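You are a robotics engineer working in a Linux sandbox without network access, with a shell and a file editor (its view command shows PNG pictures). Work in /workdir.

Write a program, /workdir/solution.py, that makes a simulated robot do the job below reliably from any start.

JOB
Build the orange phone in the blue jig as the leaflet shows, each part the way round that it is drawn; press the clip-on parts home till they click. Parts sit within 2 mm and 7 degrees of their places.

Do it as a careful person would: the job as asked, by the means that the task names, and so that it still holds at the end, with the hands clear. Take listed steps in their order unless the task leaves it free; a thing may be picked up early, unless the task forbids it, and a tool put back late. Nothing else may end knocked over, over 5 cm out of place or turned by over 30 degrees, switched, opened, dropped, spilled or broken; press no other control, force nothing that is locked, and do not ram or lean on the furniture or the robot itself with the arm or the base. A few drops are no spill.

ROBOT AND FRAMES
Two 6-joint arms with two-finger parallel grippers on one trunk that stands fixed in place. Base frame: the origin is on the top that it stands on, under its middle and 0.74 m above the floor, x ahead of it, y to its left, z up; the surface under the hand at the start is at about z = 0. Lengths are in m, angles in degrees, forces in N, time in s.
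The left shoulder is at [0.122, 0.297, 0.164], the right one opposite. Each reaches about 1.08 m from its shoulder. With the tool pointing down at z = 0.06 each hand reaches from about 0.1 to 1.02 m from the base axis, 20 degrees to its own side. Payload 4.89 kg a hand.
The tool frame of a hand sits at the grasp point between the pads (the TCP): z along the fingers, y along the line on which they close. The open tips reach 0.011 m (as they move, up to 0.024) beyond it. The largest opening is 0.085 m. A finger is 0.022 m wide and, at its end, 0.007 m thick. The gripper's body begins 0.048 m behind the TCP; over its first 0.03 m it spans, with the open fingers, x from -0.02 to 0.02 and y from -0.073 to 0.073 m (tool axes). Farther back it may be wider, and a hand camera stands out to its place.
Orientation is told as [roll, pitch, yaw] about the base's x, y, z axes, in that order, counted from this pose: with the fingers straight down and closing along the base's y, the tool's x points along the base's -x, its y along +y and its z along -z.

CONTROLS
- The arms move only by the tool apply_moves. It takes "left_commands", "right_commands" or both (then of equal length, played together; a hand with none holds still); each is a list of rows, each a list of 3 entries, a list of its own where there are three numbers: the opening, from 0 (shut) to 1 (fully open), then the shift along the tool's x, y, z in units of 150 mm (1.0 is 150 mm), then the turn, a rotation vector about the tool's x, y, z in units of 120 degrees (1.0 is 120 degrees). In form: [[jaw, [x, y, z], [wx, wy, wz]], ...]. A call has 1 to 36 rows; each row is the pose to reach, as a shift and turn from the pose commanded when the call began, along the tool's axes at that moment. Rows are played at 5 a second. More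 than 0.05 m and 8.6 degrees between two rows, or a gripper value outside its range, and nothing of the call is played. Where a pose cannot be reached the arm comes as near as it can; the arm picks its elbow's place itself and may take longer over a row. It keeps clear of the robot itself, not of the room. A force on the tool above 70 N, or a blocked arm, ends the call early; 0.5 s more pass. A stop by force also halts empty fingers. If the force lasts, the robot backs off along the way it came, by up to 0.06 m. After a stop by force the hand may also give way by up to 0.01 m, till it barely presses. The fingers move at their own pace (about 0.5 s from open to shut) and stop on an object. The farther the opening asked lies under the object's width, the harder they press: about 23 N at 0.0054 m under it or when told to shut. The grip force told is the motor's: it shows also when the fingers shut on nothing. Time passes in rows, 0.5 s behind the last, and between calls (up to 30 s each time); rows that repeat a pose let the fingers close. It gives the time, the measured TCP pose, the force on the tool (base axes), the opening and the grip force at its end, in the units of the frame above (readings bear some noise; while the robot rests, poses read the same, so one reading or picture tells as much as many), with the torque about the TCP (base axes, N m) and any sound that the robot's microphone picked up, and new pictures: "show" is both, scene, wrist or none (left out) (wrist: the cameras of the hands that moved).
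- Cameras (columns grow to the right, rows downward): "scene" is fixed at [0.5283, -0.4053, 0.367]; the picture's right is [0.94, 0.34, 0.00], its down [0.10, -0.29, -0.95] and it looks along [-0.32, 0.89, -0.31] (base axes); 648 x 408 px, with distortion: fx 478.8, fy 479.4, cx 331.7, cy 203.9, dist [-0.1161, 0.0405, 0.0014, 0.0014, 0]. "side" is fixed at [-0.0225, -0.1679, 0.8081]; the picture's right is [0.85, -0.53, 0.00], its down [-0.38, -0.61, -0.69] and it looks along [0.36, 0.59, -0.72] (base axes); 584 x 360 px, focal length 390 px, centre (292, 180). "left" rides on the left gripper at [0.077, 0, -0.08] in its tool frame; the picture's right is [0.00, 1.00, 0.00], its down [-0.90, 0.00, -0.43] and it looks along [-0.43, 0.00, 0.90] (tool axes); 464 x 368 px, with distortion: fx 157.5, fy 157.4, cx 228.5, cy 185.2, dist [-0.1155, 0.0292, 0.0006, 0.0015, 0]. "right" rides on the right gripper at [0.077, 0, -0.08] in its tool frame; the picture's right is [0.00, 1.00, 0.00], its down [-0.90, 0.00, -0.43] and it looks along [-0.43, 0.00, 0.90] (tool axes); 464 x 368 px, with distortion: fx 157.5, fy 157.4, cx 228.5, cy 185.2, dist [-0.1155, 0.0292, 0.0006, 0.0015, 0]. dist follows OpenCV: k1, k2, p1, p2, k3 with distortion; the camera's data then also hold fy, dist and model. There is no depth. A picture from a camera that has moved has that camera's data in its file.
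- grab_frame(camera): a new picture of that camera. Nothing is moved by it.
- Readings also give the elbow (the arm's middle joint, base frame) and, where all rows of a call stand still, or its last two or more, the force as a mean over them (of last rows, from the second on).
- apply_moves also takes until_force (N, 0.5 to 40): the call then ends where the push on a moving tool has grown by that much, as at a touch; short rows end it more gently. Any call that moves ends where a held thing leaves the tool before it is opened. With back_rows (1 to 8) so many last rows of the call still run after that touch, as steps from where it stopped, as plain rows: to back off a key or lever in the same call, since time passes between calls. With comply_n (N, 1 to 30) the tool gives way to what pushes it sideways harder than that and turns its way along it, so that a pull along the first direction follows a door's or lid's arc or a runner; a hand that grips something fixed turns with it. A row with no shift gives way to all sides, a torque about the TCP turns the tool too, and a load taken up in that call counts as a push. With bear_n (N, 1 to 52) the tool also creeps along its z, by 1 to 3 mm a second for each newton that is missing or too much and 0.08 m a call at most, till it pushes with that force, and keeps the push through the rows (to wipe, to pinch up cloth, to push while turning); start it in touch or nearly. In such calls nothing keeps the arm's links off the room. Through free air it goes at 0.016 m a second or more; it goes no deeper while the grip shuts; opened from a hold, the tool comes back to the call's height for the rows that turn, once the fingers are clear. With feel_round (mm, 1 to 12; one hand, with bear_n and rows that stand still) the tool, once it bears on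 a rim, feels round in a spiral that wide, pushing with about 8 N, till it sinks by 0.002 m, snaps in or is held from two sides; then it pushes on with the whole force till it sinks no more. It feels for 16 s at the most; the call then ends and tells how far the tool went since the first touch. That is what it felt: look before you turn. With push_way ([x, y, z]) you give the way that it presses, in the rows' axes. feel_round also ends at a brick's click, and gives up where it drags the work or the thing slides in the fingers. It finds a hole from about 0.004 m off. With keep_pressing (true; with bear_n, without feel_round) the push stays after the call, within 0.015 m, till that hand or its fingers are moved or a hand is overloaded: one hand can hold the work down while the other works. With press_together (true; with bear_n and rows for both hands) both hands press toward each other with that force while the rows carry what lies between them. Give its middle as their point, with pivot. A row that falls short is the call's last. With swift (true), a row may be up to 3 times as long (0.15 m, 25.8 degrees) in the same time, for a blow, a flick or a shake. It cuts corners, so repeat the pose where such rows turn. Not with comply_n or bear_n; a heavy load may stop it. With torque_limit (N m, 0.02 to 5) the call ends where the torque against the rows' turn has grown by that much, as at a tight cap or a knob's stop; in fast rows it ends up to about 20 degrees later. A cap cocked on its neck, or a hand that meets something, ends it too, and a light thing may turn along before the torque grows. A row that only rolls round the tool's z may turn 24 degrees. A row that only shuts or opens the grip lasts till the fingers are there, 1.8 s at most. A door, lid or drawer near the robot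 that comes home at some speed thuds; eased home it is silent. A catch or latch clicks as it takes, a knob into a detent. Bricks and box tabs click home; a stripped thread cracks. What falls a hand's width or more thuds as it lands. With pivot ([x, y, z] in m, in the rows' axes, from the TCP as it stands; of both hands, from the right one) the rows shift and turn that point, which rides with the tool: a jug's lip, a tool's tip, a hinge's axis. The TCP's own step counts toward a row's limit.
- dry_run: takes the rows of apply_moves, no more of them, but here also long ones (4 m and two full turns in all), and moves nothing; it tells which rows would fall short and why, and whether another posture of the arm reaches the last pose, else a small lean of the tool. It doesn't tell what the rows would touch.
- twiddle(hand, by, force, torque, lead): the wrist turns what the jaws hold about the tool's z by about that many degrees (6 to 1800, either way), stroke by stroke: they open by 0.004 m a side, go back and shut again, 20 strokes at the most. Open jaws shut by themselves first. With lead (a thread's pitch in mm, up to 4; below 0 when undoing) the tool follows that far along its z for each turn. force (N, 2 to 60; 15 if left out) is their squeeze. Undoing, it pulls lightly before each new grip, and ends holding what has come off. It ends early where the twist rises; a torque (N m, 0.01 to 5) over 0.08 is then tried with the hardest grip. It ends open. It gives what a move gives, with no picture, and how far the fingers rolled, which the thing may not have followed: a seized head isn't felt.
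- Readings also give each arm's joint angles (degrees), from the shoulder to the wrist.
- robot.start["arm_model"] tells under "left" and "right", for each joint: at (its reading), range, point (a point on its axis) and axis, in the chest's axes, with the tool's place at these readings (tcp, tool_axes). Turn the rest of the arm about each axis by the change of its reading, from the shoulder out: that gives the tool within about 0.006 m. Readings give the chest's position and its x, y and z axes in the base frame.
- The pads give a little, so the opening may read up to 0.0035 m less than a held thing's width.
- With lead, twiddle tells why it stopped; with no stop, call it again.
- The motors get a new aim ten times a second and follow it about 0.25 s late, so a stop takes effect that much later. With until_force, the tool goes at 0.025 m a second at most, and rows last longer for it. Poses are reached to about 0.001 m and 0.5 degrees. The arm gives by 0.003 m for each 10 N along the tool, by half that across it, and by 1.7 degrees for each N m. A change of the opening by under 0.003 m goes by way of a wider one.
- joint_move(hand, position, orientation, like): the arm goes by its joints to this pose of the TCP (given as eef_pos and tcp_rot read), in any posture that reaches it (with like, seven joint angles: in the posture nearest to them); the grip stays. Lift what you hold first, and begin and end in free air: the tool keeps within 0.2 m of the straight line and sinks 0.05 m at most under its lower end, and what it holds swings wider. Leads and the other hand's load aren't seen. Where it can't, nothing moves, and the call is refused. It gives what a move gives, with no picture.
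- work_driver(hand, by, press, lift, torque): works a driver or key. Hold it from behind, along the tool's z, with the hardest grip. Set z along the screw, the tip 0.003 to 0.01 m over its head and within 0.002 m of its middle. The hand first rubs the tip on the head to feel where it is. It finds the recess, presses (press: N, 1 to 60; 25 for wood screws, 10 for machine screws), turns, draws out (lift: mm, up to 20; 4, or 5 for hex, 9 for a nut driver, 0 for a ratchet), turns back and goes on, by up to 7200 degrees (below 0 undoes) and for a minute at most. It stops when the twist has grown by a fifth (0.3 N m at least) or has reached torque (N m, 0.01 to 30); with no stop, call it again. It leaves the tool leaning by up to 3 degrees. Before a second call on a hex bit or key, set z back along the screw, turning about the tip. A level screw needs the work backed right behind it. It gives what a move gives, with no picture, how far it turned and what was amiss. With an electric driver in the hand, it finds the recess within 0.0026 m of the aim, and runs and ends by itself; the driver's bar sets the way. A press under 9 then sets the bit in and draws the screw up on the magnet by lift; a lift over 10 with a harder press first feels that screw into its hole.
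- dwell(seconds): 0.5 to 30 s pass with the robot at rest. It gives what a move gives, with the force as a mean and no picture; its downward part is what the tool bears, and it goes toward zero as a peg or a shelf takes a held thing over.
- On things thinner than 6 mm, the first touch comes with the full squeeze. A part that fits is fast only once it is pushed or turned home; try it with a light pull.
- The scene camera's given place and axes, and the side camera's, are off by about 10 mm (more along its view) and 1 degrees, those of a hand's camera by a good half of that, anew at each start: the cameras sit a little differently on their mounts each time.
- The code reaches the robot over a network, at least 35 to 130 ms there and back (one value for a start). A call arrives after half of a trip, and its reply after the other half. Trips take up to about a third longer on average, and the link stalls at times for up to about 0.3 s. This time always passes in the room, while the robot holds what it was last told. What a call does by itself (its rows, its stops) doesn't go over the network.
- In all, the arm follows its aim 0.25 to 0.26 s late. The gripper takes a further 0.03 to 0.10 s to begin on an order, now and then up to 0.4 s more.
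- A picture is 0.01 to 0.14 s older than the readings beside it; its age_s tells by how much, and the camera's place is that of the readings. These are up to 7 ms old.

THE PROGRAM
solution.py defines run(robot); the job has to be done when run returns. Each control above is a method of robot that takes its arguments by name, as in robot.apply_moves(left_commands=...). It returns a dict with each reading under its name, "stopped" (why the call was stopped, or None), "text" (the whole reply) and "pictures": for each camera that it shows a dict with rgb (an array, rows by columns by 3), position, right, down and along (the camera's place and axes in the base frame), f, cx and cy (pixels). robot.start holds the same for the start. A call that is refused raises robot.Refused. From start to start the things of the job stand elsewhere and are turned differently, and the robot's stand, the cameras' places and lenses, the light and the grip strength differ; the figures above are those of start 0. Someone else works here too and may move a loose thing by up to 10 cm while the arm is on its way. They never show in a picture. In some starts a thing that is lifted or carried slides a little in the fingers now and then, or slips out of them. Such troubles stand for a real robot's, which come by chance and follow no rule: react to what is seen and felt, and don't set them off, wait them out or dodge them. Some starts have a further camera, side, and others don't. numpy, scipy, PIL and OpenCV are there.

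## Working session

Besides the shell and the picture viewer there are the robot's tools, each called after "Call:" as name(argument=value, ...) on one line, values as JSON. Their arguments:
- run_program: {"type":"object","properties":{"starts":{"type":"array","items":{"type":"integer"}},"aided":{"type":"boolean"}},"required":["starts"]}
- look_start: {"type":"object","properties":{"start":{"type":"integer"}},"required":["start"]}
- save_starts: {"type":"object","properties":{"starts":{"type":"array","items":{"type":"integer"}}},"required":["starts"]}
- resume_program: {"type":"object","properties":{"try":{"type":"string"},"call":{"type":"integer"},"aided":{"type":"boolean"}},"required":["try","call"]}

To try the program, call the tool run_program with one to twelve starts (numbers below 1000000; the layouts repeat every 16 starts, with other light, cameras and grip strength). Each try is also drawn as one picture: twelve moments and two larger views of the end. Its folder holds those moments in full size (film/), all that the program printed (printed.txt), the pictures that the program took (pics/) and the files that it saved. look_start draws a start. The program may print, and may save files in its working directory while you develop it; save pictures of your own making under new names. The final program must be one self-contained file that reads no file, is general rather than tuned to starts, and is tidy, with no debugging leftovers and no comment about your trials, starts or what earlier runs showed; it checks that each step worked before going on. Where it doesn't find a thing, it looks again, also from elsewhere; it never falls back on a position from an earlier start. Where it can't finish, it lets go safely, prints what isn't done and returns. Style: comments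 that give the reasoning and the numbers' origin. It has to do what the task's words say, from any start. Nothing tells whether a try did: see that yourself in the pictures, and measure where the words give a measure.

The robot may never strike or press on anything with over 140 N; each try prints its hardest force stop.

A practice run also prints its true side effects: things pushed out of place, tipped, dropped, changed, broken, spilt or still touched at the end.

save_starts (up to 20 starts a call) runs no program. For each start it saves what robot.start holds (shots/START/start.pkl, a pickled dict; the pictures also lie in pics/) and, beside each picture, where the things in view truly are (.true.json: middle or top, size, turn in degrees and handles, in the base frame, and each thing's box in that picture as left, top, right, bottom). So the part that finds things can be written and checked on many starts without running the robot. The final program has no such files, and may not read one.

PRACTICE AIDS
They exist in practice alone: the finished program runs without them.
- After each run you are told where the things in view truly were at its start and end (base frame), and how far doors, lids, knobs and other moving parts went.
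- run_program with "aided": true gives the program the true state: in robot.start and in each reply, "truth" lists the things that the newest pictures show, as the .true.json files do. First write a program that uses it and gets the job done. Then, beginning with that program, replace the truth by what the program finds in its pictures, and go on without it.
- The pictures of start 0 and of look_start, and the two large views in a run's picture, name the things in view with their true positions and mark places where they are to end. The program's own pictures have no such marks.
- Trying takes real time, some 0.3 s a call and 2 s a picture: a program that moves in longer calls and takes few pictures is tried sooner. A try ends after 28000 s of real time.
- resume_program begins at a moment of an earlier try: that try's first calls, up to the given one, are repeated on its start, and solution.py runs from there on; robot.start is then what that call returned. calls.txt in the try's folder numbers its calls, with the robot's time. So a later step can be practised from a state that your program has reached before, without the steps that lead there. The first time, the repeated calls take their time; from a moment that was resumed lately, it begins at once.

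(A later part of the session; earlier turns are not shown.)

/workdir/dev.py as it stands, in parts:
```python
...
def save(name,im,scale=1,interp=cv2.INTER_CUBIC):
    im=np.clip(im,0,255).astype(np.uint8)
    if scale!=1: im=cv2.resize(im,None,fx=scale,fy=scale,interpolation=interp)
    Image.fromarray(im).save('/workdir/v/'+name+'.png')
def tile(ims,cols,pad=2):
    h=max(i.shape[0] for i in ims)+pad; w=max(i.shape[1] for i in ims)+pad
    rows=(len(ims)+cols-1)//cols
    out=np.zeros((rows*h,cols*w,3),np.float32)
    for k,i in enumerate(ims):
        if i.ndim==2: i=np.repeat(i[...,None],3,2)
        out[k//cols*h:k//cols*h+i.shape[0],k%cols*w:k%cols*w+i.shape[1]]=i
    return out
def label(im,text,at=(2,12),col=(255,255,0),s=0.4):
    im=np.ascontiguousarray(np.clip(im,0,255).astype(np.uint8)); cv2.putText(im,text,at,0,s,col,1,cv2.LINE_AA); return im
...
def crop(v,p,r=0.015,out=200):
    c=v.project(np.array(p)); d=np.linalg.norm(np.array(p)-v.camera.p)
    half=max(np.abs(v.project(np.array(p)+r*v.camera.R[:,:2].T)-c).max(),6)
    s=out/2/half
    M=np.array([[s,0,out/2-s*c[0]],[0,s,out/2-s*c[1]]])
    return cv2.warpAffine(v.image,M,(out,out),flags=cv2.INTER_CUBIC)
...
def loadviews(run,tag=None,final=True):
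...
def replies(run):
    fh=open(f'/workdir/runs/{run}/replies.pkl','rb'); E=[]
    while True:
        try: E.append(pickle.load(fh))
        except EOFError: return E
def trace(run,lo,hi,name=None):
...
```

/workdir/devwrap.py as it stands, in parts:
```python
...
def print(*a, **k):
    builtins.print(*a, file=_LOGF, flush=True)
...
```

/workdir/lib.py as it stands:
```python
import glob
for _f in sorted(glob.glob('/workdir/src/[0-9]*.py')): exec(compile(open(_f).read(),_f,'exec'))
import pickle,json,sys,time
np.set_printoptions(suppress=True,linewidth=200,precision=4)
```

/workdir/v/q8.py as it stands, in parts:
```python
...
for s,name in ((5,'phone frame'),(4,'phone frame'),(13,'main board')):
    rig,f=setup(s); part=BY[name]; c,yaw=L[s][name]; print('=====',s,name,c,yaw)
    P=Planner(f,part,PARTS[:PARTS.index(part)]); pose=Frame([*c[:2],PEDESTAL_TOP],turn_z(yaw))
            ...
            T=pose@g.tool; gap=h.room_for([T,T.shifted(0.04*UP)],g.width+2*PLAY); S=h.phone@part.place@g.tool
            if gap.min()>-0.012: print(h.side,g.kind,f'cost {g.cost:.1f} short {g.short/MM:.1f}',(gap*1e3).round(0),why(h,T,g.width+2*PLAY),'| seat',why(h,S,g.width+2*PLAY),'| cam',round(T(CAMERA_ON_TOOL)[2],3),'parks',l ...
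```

```bash
cd /workdir && python3 -c "
import sys; sys.path.insert(0,'/workdir')
from dev import *
trace('030_start44',103,110); print(); trace('030_start47',137,150)
V=loadviews('030_start47','headphone jack'); print([(v.by[1],round(v.time)) for v in V])
ims=[label(crop(v,(0.255,-0.43,0.012),0.05,300),f'{v.by[1]} {v.time:.0f}') for v in V[:12]]
save('a',tile(ims,4))
" | cut -c1-190
```

```text
103 r 1 {} t272.9 [217.2 321.   26.9] w68.0 f0.1 [ 0.4 -0.7 -0.9] rel [-1.  -1.2  9.9] yaw 180 tilt 0 
104 r 1 {} t273.8 [216.1 320.9  26.8] w68.0 f0.0 [-1.2  0.4  0.3] rel [-0.9 -0.1  9.8] yaw 180 tilt 0 
105 r 1 {} t274.8 [216.2 320.9  26.9] w61.9 f17.9 [-0.1  0.7  0.5] rel [-0.9 -0.2  9.9] yaw 180 tilt 0 
106 r 5 {} t276.4 [216.  320.6  30.5] w61.9 f18.2 [ 0.5  0.9 -1. ] rel [-0.6 -0.  10.5] yaw 180 tilt 0 
107 r 3 {} t278.2 [213.5 320.4  53.7] w57.4 f0.1 [-0.3  0.  -0.6] rel [-0.6 -6.7 36.7] yaw 180 tilt 0 
108 r 1 {'show': 'wrist'} t279.0 [213.6 320.4  53.6] w57.5 f0.0 [-0.1 -1.1  0.1] rel [-0.6 -6.8 36.6] yaw 180 tilt 0 stopped in row 1
109 r 1 {} t279.9 [213.6 320.4  53.5] w65.7 f0.3 [-0.9  0.1 -0.5] rel [-0.6 -6.8 36.5] yaw 180 tilt 0 
110 r 3 {} t281.2 [213.5 319.8  84.8] w65.7 f0.1 [-0.5 -0.1  0.2] rel [-0.1 -6.9 67.8] yaw 180 tilt 0 

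137 l 1 {} t313.1 [ 234.5 -449.9   38.1] w14.6 f0.0 [ 0.2 -0.5 -0.2] rel [-0.8 -0.8 22.1] yaw -180 tilt 0 
138 l 1 {} t313.9 [ 234.5 -449.8   38. ] w14.6 f0.0 [-0.1  0.3  0.4] rel [-0.9 -0.8 22. ] yaw -180 tilt 0 
139 l 1 {} t314.6 [ 234.7 -449.9   39. ] w14.6 f0.0 [ 0.3  0.8 -0.1] rel [-0.7 -1.  23. ] yaw -180 tilt 0 
140 l 1 {} t315.8 [ 234.8 -450.3   39.7] w9.3 f25.2 [0.7 1.1 2.5] rel [-0.7 -0.  23.7] yaw -180 tilt 6 
141 l 5 {} t317.3 [ 234.8 -449.8   43. ] w9.3 f25.5 [ 0.5 -0.2  0.6] rel [-1.1 -0.2 24. ] yaw -180 tilt 6 
142 l 3 {} t318.5 [ 234.6 -450.7   65.3] w9.3 f25.4 [-1.   0.3 -0.5] rel [-0.4  0.4 23.3] yaw -180 tilt 6 
143 l 1 {'show': 'wrist'} t319.2 [ 234.8 -450.5   64.9] w9.3 f25.3 [-0.1  0.  -1.1] rel [-0.5  0.1 23.9] yaw -180 tilt 6 
144 l 2 {} t320.2 [ 234.2 -451.3   80.7] w9.3 f25.6 [-0.3  0.1 -0.4] rel [-0.5 -0.3 23.7] yaw -180 tilt 6 
145 l 22 {} t321.3 [ 235.8 -440.2   80.7] w4.0 f0.0 [ 0.6  0.6 -0.1] rel [10.  31.  69.5] yaw 135 tilt 90 stopped in row 3
146 l 1 {} t322.2 [ 235.6 -440.6   79.8] w11.0 f0.1 [ 0.  -0.4 -0.3] rel [10.2 31.3 68.7] yaw 135 tilt 90 
147 l 16 {} t326.4 [ 310.5 -418.2   66.7] w11.0 f0.0 [ 0.  -0.1 -0.8] rel [46.8 19.1 55.7] yaw 45 tilt 90 
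148 l 1 {'show': 'wrist'} t327.1 [ 310.4 -418.    67.3] w11.0 f0.1 [-0.1 -0.6 -0.1] rel [46.8 18.8 56.3] yaw 45 tilt 90 
149 l 6 {} t328.9 [ 316.4 -447.2   66.9] w11.0 f0.1 [-1.   0.2 -0.3] rel [11.5 62.  55.9] yaw 15 tilt 90 
150 l 1 {'show': 'wrist'} t329.7 [ 316.7 -447.3   66.8] w11.0 f0.1 [ 1.1  0.2 -0.1] rel [11.5 62.3 55.8] yaw 15 tilt 90 
[('look_at', 298), ('look_at', 300), ('sight', 309), ('check_hold', 319), ('look_at', 327), ('look_at', 330), ('sight', 335), ('look_at', 347), ('look_at', 349), ('sight', 364), ('look_at', 
```

View /workdir/v/a.png

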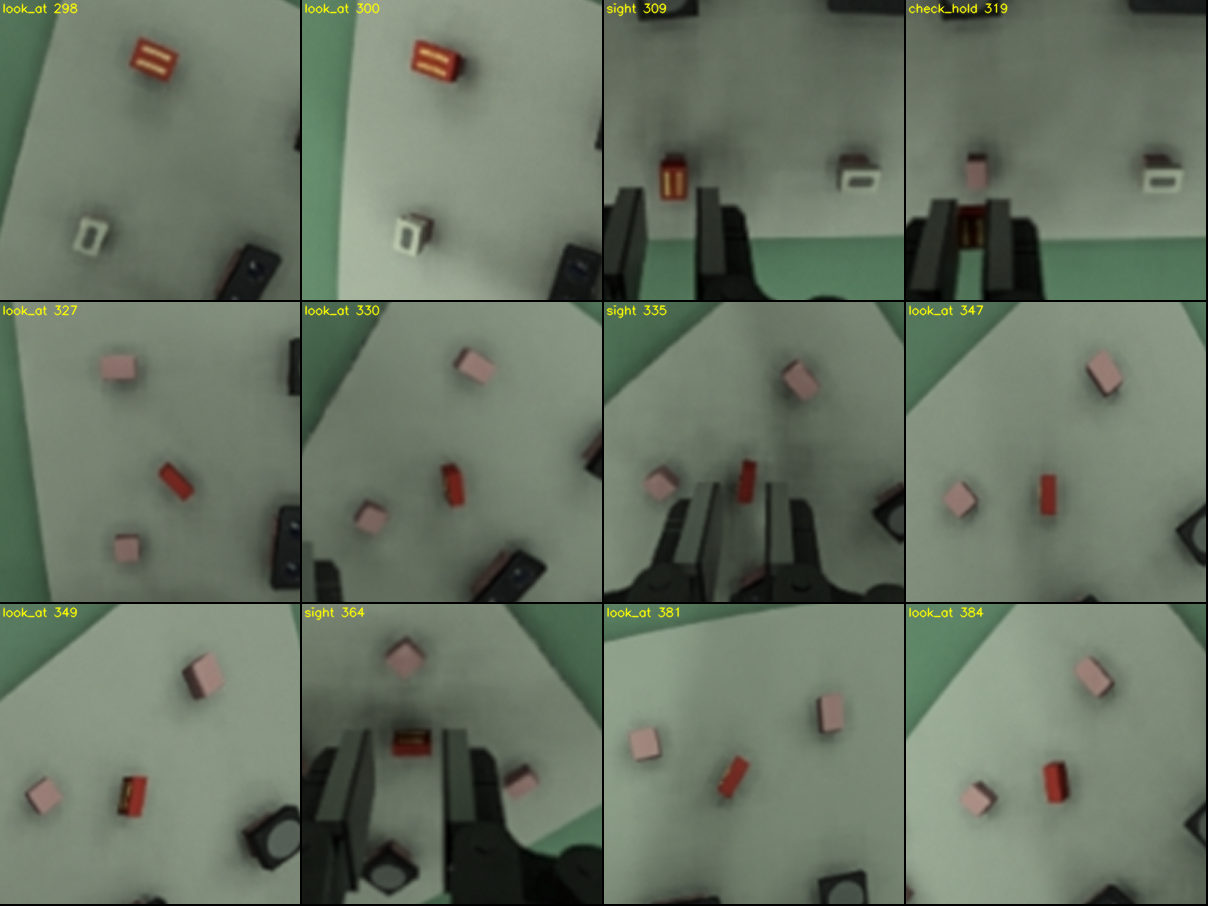

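```bash
cd /workdir; cut -c1-200 runs/030_start45/log.txt | grep -n -A32 "== square shield" | tail -32
```

```text
170-square shield: in place, clicked home
171-  left seen None None
172-  left seen [333.7 272.4  10.1] 5.2 tilt 0.0 agreed 0.77
173-  hover [0.25 0.29 0.  ] expl 0.86
174-  grip c180 l0 d 3.2 short 1.2 cost 3.1 ferry False left: w 5.0 f 22.8 [0.14 0.1  0.21]
175-  card reader: the fingers stand 18.8 mm apart instead of 13.8
176-  left seen None None
177-  left seen [332.2 272.6   7.2] 4.8 tilt 0.0 agreed 0.70
178-  hover [-1.49 -1.73  0.  ] expl 0.85
179-  grip c0 l0 d 3.2 short 1.2 cost 4.8 ferry False left: w 5.2 f 21.9 [ 0.06 -0.18 -0.04]
180-  card reader: the fingers stand 19.0 mm apart instead of 13.8
181-  right seen [331.1 273.5   7.5] 4.9 tilt 0.0 agreed 0.64
182-  hover [-2.22  0.14  0.  ] expl 0.82
183-  card reader: the right hand met something 8 mm short
184-  right seen [330.9 272.9  10.9] 4.7 tilt 0.0 agreed 0.73
185-  hover [0.02 0.17 0.  ] expl 0.74
186-  grip c0 l0 d 3.2 short 1.2 cost 7.0 ferry False right: w 5.3 f 22.8 [ 0.01  0.14 -0.06]
187-  card reader: the fingers stand 19.1 mm apart instead of 13.8
188-  right seen [330.7 273.    7.5] 5.5 tilt 0.0 agreed 0.61
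189-  that is the small bracket 0.67
190-  right seen [482.4 129.3  -0.4] 165.5 tilt 0.0 agreed 0.90
191-  hover [ 0.24 -0.02  0.  ] expl 0.85
192-  grip c0 l0 d 3.2 short 1.2 cost -2.3 ferry False right: w 0.1 f 14.6 [ 0.27 -0.05  0.12]
193-  lift [-0.01 -0.03 -0.04]
194-  in hand [0.   0.25 0.  ] expl 0.24 w 0.1 f 14.9
195-      T in hand [0.4 0.1 2.8] yaw -0 tilt 0
196-  in hand [ 0.    3.49 -0.  ] expl 0.28 w 0.1 f 15.2
197-      T in hand [-0.1  0.6  2.9] yaw -1 tilt 0
198-  down [-0.44  0.18  1.58] [-0.09 -0.2   1.47] []
199-  placed [0.07 0.03] 0.2 expl 0.88; phone [0.03 0.07] 0.07 []
200-      T placed [ 0.   0.5 -0.2] yaw -180 tilt 0
201-  press 4N: 0.31 ['snap']
```

```bash
cd /workdir && cut -c1-200 runs/030_start37/log.txt | sed -n 1,10p; cut -c1-200 runs/030_start36/log.txt | sed -n 6,22p;  cut -c1-200 runs/030_start45/log.txt | grep -A26 "== loudspeaker" | tail -25; sed -i 's/for s,name in ((5,.*/for s,name in ((5,"phone frame"),):/; s/c,yaw=L\[s\]\[name\];/c,yaw=np.array([.2115,.4585]),-90;/; s/gap.min()>-0.012/gap.min()>-0.004/' v/q8.py; python3 v/q8.py | cut -c1-200
```

```text
  jig 0.55 ends [2.32 0.01]
  left touch -0.78 [-0.8   0.61  2.66]
  left mount [-2.08  6.39 17.98] [-0.71  0.2   0.15] [279.05 134.12  -0.78] -90.11 [0.62 0.67 0.51 0.66 0.47 0.67]
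  right touch -0.26 [-0.46 -0.62  2.69]
  right mount [0.36 2.14 1.21] [ 0.3   0.1  -0.03] [280.44 134.99  -0.26] -90.0 [0.64 0.73 0.56 0.72 0.67 0.73]
== jig: call 76 t 140 cpu 35
  left seen [211.4 456.8  12. ] -89.7 tilt 0.0 agreed 0.80
  phone frame: no hand can take it from where it lies
  left seen [211.4 457.   12. ] -89.7 tilt 0.0 agreed 0.80
  phone frame: no hand can take it from where it lies
== jig: call 76 t 145 cpu 36
  right seen [217.9 454.2  12.7] -90.7 tilt 0.0 agreed 0.71
  hover [-0.27  0.57  0.  ] expl 0.78
  grip c90 l12 d 2.4 short 2.5 cost 5.1 ferry False right: w 0.2 f 18.8 [ 0.26 -0.04  0.65]
  lift [-0.12 -0.1  -0.29]
  in hand [ 0.43 -0.    0.  ] expl 0.57 w 0.2 f 18.6
      T in hand [ 0.1 -0.7  3.9] yaw -2 tilt 2
  in hand [0.21 0.   0.  ] expl 0.45 w 0.2 f 19.0
      T in hand [ 0.1 -0.7  4.1] yaw -1 tilt 2
  down [-0.09  0.18  1.12] [0.5  0.   1.66] []
  placed [-0. -0.] -0.0 expl 0.54; phone [0.07 0.19] -0.02 []
      T placed [0. 0. 0.] yaw 0 tilt 0
  press 5N: -0.33 []
== phone frame: call 121 t 236 cpu 42
phone frame: in place
  left seen [ 113.8 -196.7   11.9] 87.3 tilt 0.0 agreed 0.75
  hover [0.54 0.04 0.  ] expl 0.56
  left seen [205.3 461.8  12.1] -98.3 tilt 0.0 agreed 0.68
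  hover [ 0.41 -0.29  0.  ] expl 0.67
  grip c180 l32 d 2.4 short 5.8 cost 3.5 ferry True left: w 0.2 f 13.8 [ 0.14 -0.18 -0.27]
  lift [ 0.07  0.17 -0.19]
  in hand [ 0.   -0.34  0.  ] expl 0.74 w 0.2 f 14.1
      T in hand [-0.5 -0.7  2.5] yaw 0 tilt 0
  down [-0.43 -0.3  -0.22] [-0.12 -0.33  1.51] []
  left seen [205.2 462.3  12.1] -118.2 tilt 0.0 agreed 0.72
  hover [0.3  0.28 0.  ] expl 0.76
  grip c270 l42 d 3.6 short 1.3 cost 1.0 ferry False left: w 0.0 f 13.7 [-0.09 -0.06 -0.14]
  lift [0.21 0.39 0.41]
  in hand [0.28 0.   0.  ] expl 0.72 w 0.0 f 13.4
      T in hand [-0.  -0.9  3.2] yaw 0 tilt 1
  in hand [ 0.18 -0.    0.  ] expl 0.69 w 0.0 f 13.5
      T in hand [-0.3 -1.5  3.1] yaw 0 tilt 1
  down [-0.02  0.35  1.04] [-0.15 -0.25  0.9 ] []
  placed [-0.05  0.07] 0.2 expl 0.67; phone [-0.05 -0.28] -0.01 []
      T placed [ 0.5  0.  -2. ] yaw 0 tilt 0
  press 5N: 0.39 []
== main board: call 372 t 595 cpu 58
main board: in place
  left seen [291.8 401.9  12.1] -103.8 tilt 0.0 agreed 0.80
  hover [-0.43  0.09  0.  ] expl 0.64
  grip c0 l-12 d 3.6 short 0.9 cost -2.6 ferry False left: w 0.1 f 13.5 [ 0.04 -0.29  0.04]
  lift [ 0.05 -0.08 -0.06]
===== 5 phone frame [0.2115 0.4585] -90
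right (90, 12, 3) cost -2.4 short 0.0 [1. 0.] mast 8 other 1 | seat  | cam 0.123 parks 46
right (90, 12, 4) cost 2.7 short 2.5 [5. 6.] mast 5 other 5 | seat  | cam 0.126 parks 46
right (90, 22, 4) cost -0.8 short 0.8 [-2. -2.] other -2 | seat  | cam 0.135 parks 38
right (270, -22, -4) cost -0.8 short 0.8 [-2. -2.] other -2 | seat  | cam 0.077 parks 38
right (270, -12, -4) cost 2.7 short 2.5 [5. 6.] mast 5 other 5 | seat  | cam 0.094 parks 46
right (270, -12, -3) cost -2.4 short 0.0 [1. 0.] mast 8 other 1 | seat  | cam 0.091 parks 46
```

```bash
cd /workdir && cat src/30_fit.py; sed -n 1,111p src/10_view.py
```

```text
# ----------------------------------------------------------------------------------------------
# Shapes, and fitting them to pictures
# ----------------------------------------------------------------------------------------------
# Typical colours of top faces in balanced pictures.
PALETTE = dict(
    ground=(0, 0, 0), black=(39, 42, 38), glass=(32, 35, 32), plate=(80, 90, 84), post=(38, 42, 40), grey=(84, 91, 83),
    white=(160, 171, 152), steel=(155, 163, 143), gold=(170, 155, 85), brass=(165, 148, 72), copper=(155, 100, 52),
    red=(125, 47, 36), orange=(170, 97, 38), rust=(108, 55, 18), yellow=(158, 143, 50), cream=(180, 182, 138),
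    green=(48, 116, 77), board=(38, 80, 48), teal=(48, 85, 82), blue=(45, 82, 115), navy=(50, 70, 100),
    azure=(47, 84, 130), purple=(72, 52, 92), slate=(48, 54, 52), lens=(32, 34, 48), ring=(32, 36, 35), leg=(22, 28, 24), hole=(35, 38, 31),
    text=(77, 112, 106))
METALS = ("steel", "brass", "copper", "gold")
GLARE = (170, 180, 158)     # seen from straight above, metal shines up to this white
BRIGHTNESS = (0.6, 1.6)     # a face in shade or with a sheen has this share of its typical brightness
# Brightness, red against green, blue against both. Gloss and shade hardly change hue, so it counts more.
COLOUR_AXES = np.array([[0.33, 0.33, 0.33], [2.5, -2.5, 0], [-1.25, -1.25, 2.5]], np.float32).T


def box(x, y, length, width, corner=0.0):
    """Outline (mm) of a rectangle about x, y with rounded corners."""
    angles = np.radians([q * 90 + a for q in range(4) for a in ((0, 22.5, 45, 67.5, 90) if corner else (45,))])
    signs = np.repeat([[1, 1], [-1, 1], [-1, -1], [1, -1]], len(angles) // 4, 0)
    return [x, y] + signs * [length / 2 - corner, width / 2 - corner] + corner * np.c_[np.cos(angles), np.sin(angles)]


def disc(x, y, diameter):
    angles = np.radians(np.arange(0, 360, 15))
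    return [x, y] + diameter / 2 * np.c_[np.cos(angles), np.sin(angles)]


def solid(outline, bottom, top, colour, foot=None):
    """A convex block between two heights (mm); foot is its outline at the bottom, if that differs."""
    rings = [np.c_[ring, np.full(len(ring), z)] * MM for ring, z in ((outline, top), (outline if foot is None else foot, bottom))]
    return [(*rings, colour)]


def mark(outline, height, colour):
    """A flat print, or a hole, on a face."""
    return solid(outline, height + 0.01, height + 0.01, colour)


class Shape:
    """Blocks in a part's own axes: x along the phone to its bottom end, z up from the part's foot.

    level is the height (mm) of the face that shows most; sag is how far the foot hangs below a pedestal.
    """

    FINE = 3            # samples per cell and axis when drawing
    SIDE_SHADE = 0.6    # upright faces get about this share of a top face's light

    def __init__(self, level, *solids, sag=0.0):
        self.level, self.sag = level * MM, sag * MM
        self.solids = sorted(sum(solids, []), key=lambda s: s[0][0, 2])
        self.colours = ["ground"] + sorted({colour for _, _, colour in self.solids})
        self.points = np.vstack([ring for top, foot, _ in self.solids for ring in (top, foot)])
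        self.reach = np.linalg.norm(self.points[:, :2], axis=1).max()
        self.height = self.points[:, 2].max()
        paint = np.array([PALETTE[colour] for colour in self.colours], np.float32)
        metal = np.isin(self.colours, METALS)[:, None]
        self.paints = [paint]
        if metal.any() and self.reach < 0.013:      # on the larger things metal is a small share
            self.paints.append(np.where(metal, np.minimum(1.3 * paint + 55, GLARE), paint).astype(np.float32))

    def cast(self, points, eye):
        """Where the rays from the eye through these points meet the level."""
        return eye[:2] + (points[:, :2] - eye[:2]) * (eye[2] - self.level) / np.maximum(eye[2] - points[:, 2:], MM)

    def lettered(self, shares):
        """The share of each cell that is not to be compared: text differs by maker, a lens by the lamp in it."""
        return shares @ np.isin(self.colours, ("text", "lens")).astype(np.float32)

    def draw(self, eye, middle, size, step):
        """Each colour's share of each cell of a plan (as View.plan gives it), seen from the eye."""
        canvas = np.zeros(np.multiply(size, self.FINE), np.uint8)
        origin = (np.array(canvas.shape) - 1) / 2
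        for top, foot, colour in self.solids:
            rings = [((self.cast(ring, eye) - middle) * self.FINE / step + origin)[:, ::-1] for ring in (top, foot)]
            # Filling includes the outline's own samples, so it is drawn in by half a sample.
            rings = [((r - 0.5 * np.sign(np.round(r - r.mean(0), 3))) * 16).round().astype(np.int32) for r in rings]
            index = 2 * self.colours.index(colour)
            if foot[0, 2] < top[0, 2]:
                cv2.fillConvexPoly(canvas, cv2.convexHull(np.vstack(rings)), index + 1, shift=4)
            cv2.fillConvexPoly(canvas, rings[0], index, shift=4)
        rows, columns = np.ogrid[:canvas.shape[0], :canvas.shape[1]]
        count = 2 * len(self.colours)
        cells = (rows // self.FINE * size[1] + columns // self.FINE) * count + canvas
        shares = np.bincount(cells.ravel(), minlength=size[0] * size[1] * count).reshape(*size, count)
        shares = shares.astype(np.float32) / self.FINE ** 2
        return shares[..., ::2] + self.SIDE_SHADE * shares[..., 1::2]


def blur(image, sigma):
    return cv2.GaussianBlur(image, (0, 0), sigma).reshape(image.shape)


class Comparison:
    """A shape drawn at a pose and compared with a view.

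    Each colour's value is solved for, and only detail of about the size soft (m) or a pixel is
    compared, so light, colour cast, gloss and soft shadows hardly matter. Gives the normal equations
    (weight, pull) for a small shift and turn of the shape about its origin in the base's axes.
    """

    def __init__(self, view, shape, pose, soft=0.0):
        eye = pose.inverse()(view.camera.p)
        pixel = np.linalg.norm(eye - [0, 0, shape.level]) / view.focal[0]
        smooth = np.hypot(0.6 * pixel, soft)
        sigma = step = np.hypot(0.45 * pixel, smooth)       # the camera's own blur is about 0.45 pixels
        outline = shape.cast(shape.points, eye)
        low, high = outline.min(0) - 5 * sigma, outline.max(0) + 5 * sigma
        middle, size = (low + high) / 2, np.minimum((high - low) / step, 900).astype(int) + 1
        fine = 1 if step < 1.2 * pixel else 3
        image, valid = view.plan(pose @ Frame([*middle, shape.level]), fine * size, step / fine)
        centres = np.s_[fine // 2::fine, fine // 2::fine]
        image, valid = blur(image, fine * smooth / step)[centres].copy(), valid[centres]
        shares = blur(shape.draw(eye, middle, size, step), 0.96)
        clear = cv2.erode(valid.astype(np.float32), np.ones((3, 3), np.uint8))[..., None]
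        clear[shape.lettered(shares) > 0.25] = 0
        valid = (clear[..., 0] > 0) & (blur(shares[..., 0], 1.5) < 0.995)
        self.weight, self.pull, self.explained = np.zeros((6, 6)), np.zeros(6), 0.0
        self.shape, self.shares, self.colours = shape, shares[valid], image[valid] @ COLOUR_AXES
        if valid.sum() < 40:
            return
        means = (shares[valid] ** 3).T @ image[valid] / ((shares[valid] ** 3).sum(0)[:, None] + 1e-9)
        detail, layers = [a - 0.9 * blur(a * clear, 2.5) / (blur(clear, 2.5) + 1e-4) for a in (image, shares)]
        seen, drawn = detail[valid], layers[valid]
        trust = np.ones((len(seen), 1), np.float32)
        for _ in range(2):
            ridge = 0.15 * np.eye(len(means))
            colours = np.linalg.solve(drawn.T @ (drawn * trust) + ridge, drawn.T @ (seen * trust) + ridge @ means)
            miss = seen - drawn @ colours.astype(np.float32)
            energy = np.zeros(size, np.float32)
            energy[valid] = (miss ** 2).sum(1)
            # Glints, neighbours and hard shadows leave large misses; those places count less.
            scale = 2 * energy[valid].mean() + 3.0
            trust = 1 / (1 + blur(energy, 1.0)[valid][:, None] / scale)
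        predicted = layers @ colours.astype(np.float32)
        slopes = [cv2.Sobel(predicted, cv2.CV_32F, dx, 1 - dx, ksize=1)[valid] / (2 * step) for dx in (0, 1)]
        x, y = ((np.argwhere(valid) - (size - 1) / 2) * step + middle).T
        z, one, nil = shape.level + 0 * x, 1 + 0 * x, 0 * x
        rise = np.stack([nil, nil, one, y, -x, nil], 1) / (eye[2] - shape.level)
        motion = [np.stack([one, nil, nil, nil, z, -y], 1) + rise * (x - eye[0])[:, None],
                  np.stack([nil, one, nil, -z, nil, x], 1) + rise * (y - eye[1])[:, None]]
        # Neighbouring cells share their errors, so about ten of them count as one measurement.
        trust = trust[:, 0] / (10 * np.sum(trust * miss ** 2) / trust.sum() + 10)
        for slope, moves in zip(slopes, motion):
            self.pull -= moves.T @ (trust * (slope * miss).sum(1))
            for other_slope, other_moves in zip(slopes, motion):
                self.weight += moves.T @ (other_moves * (trust * (slope * other_slope).sum(1))[:, None])
        axes = np.kron(np.eye(2), pose.R)
        self.weight, self.pull = axes @ self.weight @ axes.T, axes @ self.pull
        self.explained = 1 - np.sum(miss ** 2) / np.sum((seen - seen.mean(0)) ** 2)

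    @property
    def likeness(self):
        """Like explained, but in the shape's usual colours: only the ground's and the brightness are free."""
        if not self.explained:
            return 0.0
        misses = []
        for paint in self.shape.paints:
            terms = np.dstack([self.shares[:, :1, None] * np.eye(3), self.shares @ paint @ COLOUR_AXES])
            amounts = np.linalg.lstsq(terms.reshape(-1, 4), self.colours.ravel(), rcond=None)[0]
            amounts[3] = np.clip(amounts[3], *BRIGHTNESS)
            misses.append(np.sum((terms @ amounts - self.colours) ** 2))
        return 1 - min(misses) / np.sum((self.colours - self.colours.mean(0)) ** 2)


def nudged(pose, change):
    """A pose shifted and turned about its origin by a six-vector (m, radians; base axes)."""
    return Frame(pose.p + change[:3], turn_by(np.degrees(change[3:])) @ pose.R)


def offset(pose, reference):
    return np.r_[pose.p - reference.p, np.radians(turn_of(pose.R @ reference.R.T))]


SOFTS = (1.2 * MM, 0.6 * MM, 0.0)     # blurred pictures pull from farther off, sharp ones tell most


def fit(views, shape, guess, free, softs=SOFTS):
    """The pose at which the shape agrees best with the views, and the last comparisons.

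    free names what may change, in the guess's own axes: x, y, z for shifts and X, Y, Z for turns.
    """
    moves = np.kron(np.eye(2), guess.R)[:, ["xyzXYZ".index(name) for name in free]]
    # A weak pull (5 mm, 10 degrees) toward the guess keeps in place what the pictures do not tell.
    prior = np.diag(1 / np.repeat([5 * MM, np.radians(10)], 3) ** 2)
    pose = guess
    for soft in softs:
        for _ in range(6):
            compared = [Comparison(view, shape, pose, soft) for view in views]
            weight = prior + sum(c.weight for c in compared)
            pull = sum(c.pull for c in compared) - prior @ offset(pose, guess)
            change = moves @ np.linalg.solve(moves.T @ weight @ moves, moves.T @ pull)
            moved = np.linalg.norm(change[:3]) + shape.reach * np.linalg.norm(change[3:])
            pose = nudged(pose, change * min(1.0, (2 * soft + MM) / (moved + 1e-9)))
            if moved < 0.03 * MM + 0.15 * soft:
                break
    return pose, compared


def calibrate(views, shape, pose):
    """Finds a hand camera's mount, and the place and yaw of a shape lying level, from views of it."""
    mount = views[0].mount
    for soft in np.repeat([6, 3, 1.2, 0.0], 5) * MM:
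        weight, pull = np.diag(1 / np.repeat([0.02, 0.05, 0.05], 3) ** 2), np.zeros(9)
        for view in views:
            # To a picture, moving the camera is the same as moving the shape the other way.
            camera, moves = view.camera, np.zeros((6, 9))
            moves[:3, :3] = moves[3:, 3:6] = -camera.R
            moves[:3, 3:6] = -np.cross(camera.R.T, pose.p - camera.p).T
            moves[0, 6] = moves[1, 7] = moves[5, 8] = 1
            compared = Comparison(view, shape, pose, soft)
            weight += moves.T @ compared.weight @ moves
            pull += moves.T @ compared.pull
        change = np.linalg.solve(weight, pull)
        mount.error = mount.error @ nudged(Frame(), change[:6])
        pose = nudged(pose, np.r_[change[6:8], 0, 0, 0, change[8]])
    return pose, [Comparison(view, shape, pose).explained for view in views]
# ----------------------------------------------------------------------------------------------
# Pictures
# ----------------------------------------------------------------------------------------------
BENCH = np.array([85, 120, 92], np.float32)       # all pictures are scaled so that the bench has this colour


def tint(image):
    """Colour without brightness: log of red and of blue over green."""
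    logs = np.log(image + 4.0)
    return logs[..., ::2] - logs[..., 1:2]


def balanced(image):
    """The picture without its colour cast and exposure, judged by the green bench that shows in each."""
    pixels = cv2.resize(image, None, fx=0.25, fy=0.25, interpolation=cv2.INTER_AREA).reshape(-1, 3)
    tints = tint(pixels)
    green = (tints[:, 0] < -0.15) & (tints[:, 1] < -0.03) & (pixels[:, 1] > 30)
    return image * BENCH / np.median(pixels[green], 0) if green.sum() > 100 else image


class Mount:
    """Where a camera truly sits, relative to the place that its pictures state."""

    def __init__(self):
        self.error = Frame()
        self.known = False


class View:
    """One picture with its camera. Pictures of a hand's camera also know the tool and its opening."""

    def __init__(self, picture, mount, side=None, opening=0.085):
        self.image = balanced(np.asarray(picture["rgb"], np.float32))
        self.focal = np.array([picture["f"], picture.get("fy", picture["f"])])
        self.centre = np.array([picture["cx"], picture["cy"]])
        self.distortion = np.array(picture.get("dist", np.zeros(5)), float)
        u, _, vt = np.linalg.svd(np.array([picture["right"], picture["down"], picture["along"]]).T)
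        self.stated = Frame(picture["position"], u @ vt)
        self.mount, self.side, self.opening = mount, side, opening
        self.tool = self.stated @ STATED_CAMERA.inverse() if side else None
        self._free = None

    @property
    def camera(self):
        return self.stated @ self.mount.error

    def project(self, points, camera=None):
        """Pixels of points in the base frame; far off the picture for points outside the lens's field."""
        camera = camera or self.camera
        local = (points - camera.p) @ camera.R
        x, y = np.moveaxis(local[..., :2] / np.maximum(local[..., 2:], 1e-4), -1, 0)
        k1, k2, p1, p2, k3 = self.distortion
        r2 = np.minimum(x * x + y * y, 7.0)
        gain = 1 + r2 * (k1 + r2 * (k2 + r2 * k3))
        bent = np.stack([x * gain + 2 * p1 * x * y + p2 * (r2 + 2 * np.minimum(x * x, 7.0)),
                         y * gain + 2 * p2 * x * y + p1 * (r2 + 2 * np.minimum(y * y, 7.0))], -1)
        return np.clip(bent * self.focal + self.centre, -2000, 2000)

    @property
    def free(self):
        """1 where the picture shows the scene, 0 where the own gripper may hide it."""
        if self._free is None:
            self._free = np.ones(self.image.shape[:2], np.uint8)
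            for corners in gripper_boxes(self.opening) if self.side else []:
                outline = cv2.convexHull(self.project(self.tool(corners)).astype(np.float32))
                cv2.fillConvexPoly(self._free, (16 * outline).round().astype(np.int32), 0, shift=4)
            if not self.mount.known:        # the camera may sit 0.01 m off, which is 12 pixels at the fingers
                self._free = cv2.erode(self._free, np.ones((27, 27), np.uint8))
        return self._free

    def plan(self, frame, size, step):
        """The picture as seen square-on to a frame's xy plane, and where it is valid.

        The result is centred on the frame; rows run along its x, columns along its y.
        """
        x, y = np.meshgrid(*[(np.arange(n) - (n - 1) / 2) * step for n in size], indexing="ij")
        pixels = self.project(frame(np.stack([x, y, 0 * x], -1))).astype(np.float32)
        image = cv2.remap(self.image, pixels, None, cv2.INTER_LINEAR, borderMode=cv2.BORDER_REPLICATE)
        return image, cv2.remap(self.free, pixels, None, cv2.INTER_NEAREST) > 0

    def grain(self, point):
        """The size in m of a pixel on a level surface at this point; large where it is not shown."""
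        pixels = self.project(np.asarray(point) + [[0, 0, 0], [MM, 0, 0], [0, MM, 0]])
        column, row = pixels[0].round().astype(int)
        height, width = self.free.shape
        if not (3 <= row < height - 3 and 3 <= column < width - 3 and self.free[row, column]):
            return 1.0
        return MM / np.linalg.svd(pixels[1:] - pixels[0])[1][1]


# The hand camera as the task states it: its place on the tool, and its right, down and along.
STATED_CAMERA = Frame([0.077, 0, -0.08], np.array([[0, 1, 0], [-0.9025, 0, -0.4307], [-0.4307, 0, 0.9025]]).T)


def fingertip(opening):
    """How far the tips reach beyond the TCP: the linkage swings them on an arc (measured by touch)."""
    return np.interp(opening, [0, 0.01, 0.017, 0.026, 0.034, 0.043, 0.051, 0.061, 0.069, 0.085],
                     [0.0238, 0.0243, 0.0241, 0.0237, 0.0231, 0.0221, 0.0208, 0.0186, 0.0163, 0.011])


def gripper_boxes(opening):
    """Corners (tool axes) of convex pieces that cover the fingers, their linkage and the body."""
    tip, pad = fingertip(opening), opening / 2
    pieces = [[(0.0115, pad, pad + 0.009, tip), (0.0115, pad, pad + 0.011, tip - 0.038)],
              [(0.009, pad + 0.004, pad + 0.016, tip - 0.004), (0.009, pad + 0.004, pad + 0.022, tip - 0.038)],
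              [(0.015, pad + 0.001, pad + 0.03, tip - 0.034), (0.02, 0.004, 0.075, -0.06)]]
    boxes = [np.array([[sx * x, sy * y, z] for x, y0, y1, z in piece for y in (y0, y1) for sx in (1, -1)])
             for piece in pieces for sy in (1, -1)]
    return boxes + [np.array([[x, y, z] for x in (-0.02, 0.02) for y in (-0.04, 0.04) for z in (-0.048, -0.08)])]
```

```bash
cd /workdir && python3 -c "
import sys; sys.path.insert(0,'/workdir')
from dev import *
for n,tag,kw,r in replies('030_start47'):
    if 143<=n<=148:
        tr=r.get('truth') or []; tr=tr.get('things',tr) if isinstance(tr,dict) else tr
        print(n,[(t['name'],t['centre'],t['yaw'],t.get('tilt')) for t in tr if t['name'] in('earpiece','headphone jack')],[k for k in r if not k.startswith(('left','right','chest'))])
"; cat v/slides.py | head -30; grep -c "left the tool" runs/02[3-7]*/log.txt
```

```text
143 [('earpiece', [0.291, -0.425, 0.016], -67.0, 0), ('headphone jack', [0.235, -0.451, 0.041], -66.0, 6)] ['stopped', 'time_s', 'truth']
144 [('earpiece', [0.291, -0.425, 0.016], -67.0, 0), ('headphone jack', [0.234, -0.452, 0.057], -66.0, 6)] ['stopped', 'time_s', 'truth']
145 [('earpiece', [0.337, -0.429, 0.009], -104.0, 0), ('headphone jack', [0.26, -0.419, 0.011], -112.0, 90)] ['stopped', 'time_s', 'stopped in row 3 (left hand)', 'truth']
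146 [('earpiece', [0.337, -0.429, 0.009], -104.0, 0), ('headphone jack', [0.26, -0.419, 0.011], -112.0, 90)] ['stopped', 'time_s', 'truth']
147 [('earpiece', [0.337, -0.429, 0.009], -104.0, 0), ('headphone jack', [0.26, -0.419, 0.011], -112.0, 90)] ['stopped', 'time_s', 'truth']
148 [('earpiece', [0.337, -0.429, 0.009], -104.0, 0), ('headphone jack', [0.26, -0.419, 0.011], -112.0, 90)] ['stopped', 'time_s', 'truth']
import re,glob,sys
import numpy as np
for f in sorted(sum([glob.glob(f'/workdir/runs/{a}_*/log.txt') for a in sys.argv[1:]],[])):
    T=[];n=0;g=''
    for l in open(f):
        if l.startswith('  grip c'): T=[]; g=l.strip()[:50]
        m=re.match(r'      T in hand \[(.*)\] yaw (\S+) tilt (\S+)',l)
        if m:
            T.append(np.array([*map(float,m[1].split()),float(m[2]),float(m[3])]))
            if len(T)==2:
                n+=1; d=T[1]-T[0]
                if np.abs(d[:3]).max()>1.6 or abs(d[4])>2.5: print(f.split('/')[-2],g,T[0],T[1])
    print(f.split('/')[-2],n,'carries')
runs/024_start9/log.txt:2
runs/025_start9/log.txt:0
runs/026_start1/log.txt:0
runs/026_start9/log.txt:0
runs/027_start16/log.txt:0
runs/027_start18/log.txt:0
runs/027_start19/log.txt:0
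runs/027_start20/log.txt:0
runs/027_start21/log.txt:0
runs/027_start23/log.txt:1
runs/027_start26/log.txt:1
runs/027_start29/log.txt:0
runs/027_start30/log.txt:0
runs/027_start31/log.txt:0
```

```bash
cd /workdir && for r in 027_start23 027_start26; do grep -B7 -A6 "left the tool" runs/$r/log.txt | cut -c1-170; echo; done; python3 v/slides.py 030
```

```text
  down [ 0.76  -0.1    4.197] [ 0.2  -2.12  0.98] []
  placed [2.598 0.162] -2.5 expl 0.75; phone [ 0.209 -0.197] 0.05 expl 0.41 []
      T placed [2.5 0.  0. ] yaw -2 tilt 6
  main board: it lies 2.6 mm and 2 degrees off its place
  seen [329.3 361.7  22.6] -92.5 tilt 5.7 agreed 0.72
  hover [ 0.183 -0.397 -0.   ] expl 0.73
  floor 1.01 reached -0.4 [-0.2  0.2 -1.4]
   >> 419 stopped in row 1 (left hand): the held thing left the tool; the commanded pose is now the measured one
  grip c180 l0 d 0.5 short 2.7 left: w -4.2 f 0.0 [-0.75 -0.4   5.16]
  main board: the fingers stand 34.4 mm apart instead of 38.6
  seen [329.6 364.   22. ] -95.9 tilt 0.0 agreed 0.76
  hover [0.018 0.164 0.   ] expl 0.64
  floor 1.55 reached 3.2 [ 1.1 -0.8  0. ]
  main board: the fingers met something beside it

  press 5N:0.19
== loudspeaker: call 337 t 552 cpu 60
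  seen [266.8 255.2  11.9] -88.8 tilt 0.0 agreed 0.80
  hover [-0.122  0.192  0.   ] expl 0.77
  floor 0.01 reached -5.7 [0.  0.5 0.7]
  grip c90 l0 d 3.6 short 0.8 left: w 0.0 f 24.5 [ 0.02 -0.02  0.15]
  main board: the fingers stand 46.1 mm apart instead of 52.8
   >> 353 stopped in row 1 (left hand): the held thing left the tool; the commanded pose is now the measured one
  seen [258.1 252.5  11.7] -78.7 tilt 0.0 agreed 0.79
  hover [-0.383  0.12   0.   ] expl 0.78
  floor 0.26 reached -5.6 [ 0.1 -1.2  0.2]
  grip c270 l0 d 3.6 short 0.8 left: w 0.0 f 23.8 [1.53 0.55 2.91]
  in hand [-0.213 -0.175 -0.571] [ 0.1 -0.  -0.1] expl 0.78 w 0.0 f 24.6
      T in hand [0.3 1.3 2.6] yaw -0 tilt 0

030_start36 16 carries
030_start37 0 carries
030_start38 18 carries
030_start40 16 carries
030_start43 16 carries
030_start44 18 carries
030_start45 16 carries
030_start47 2 carries
```

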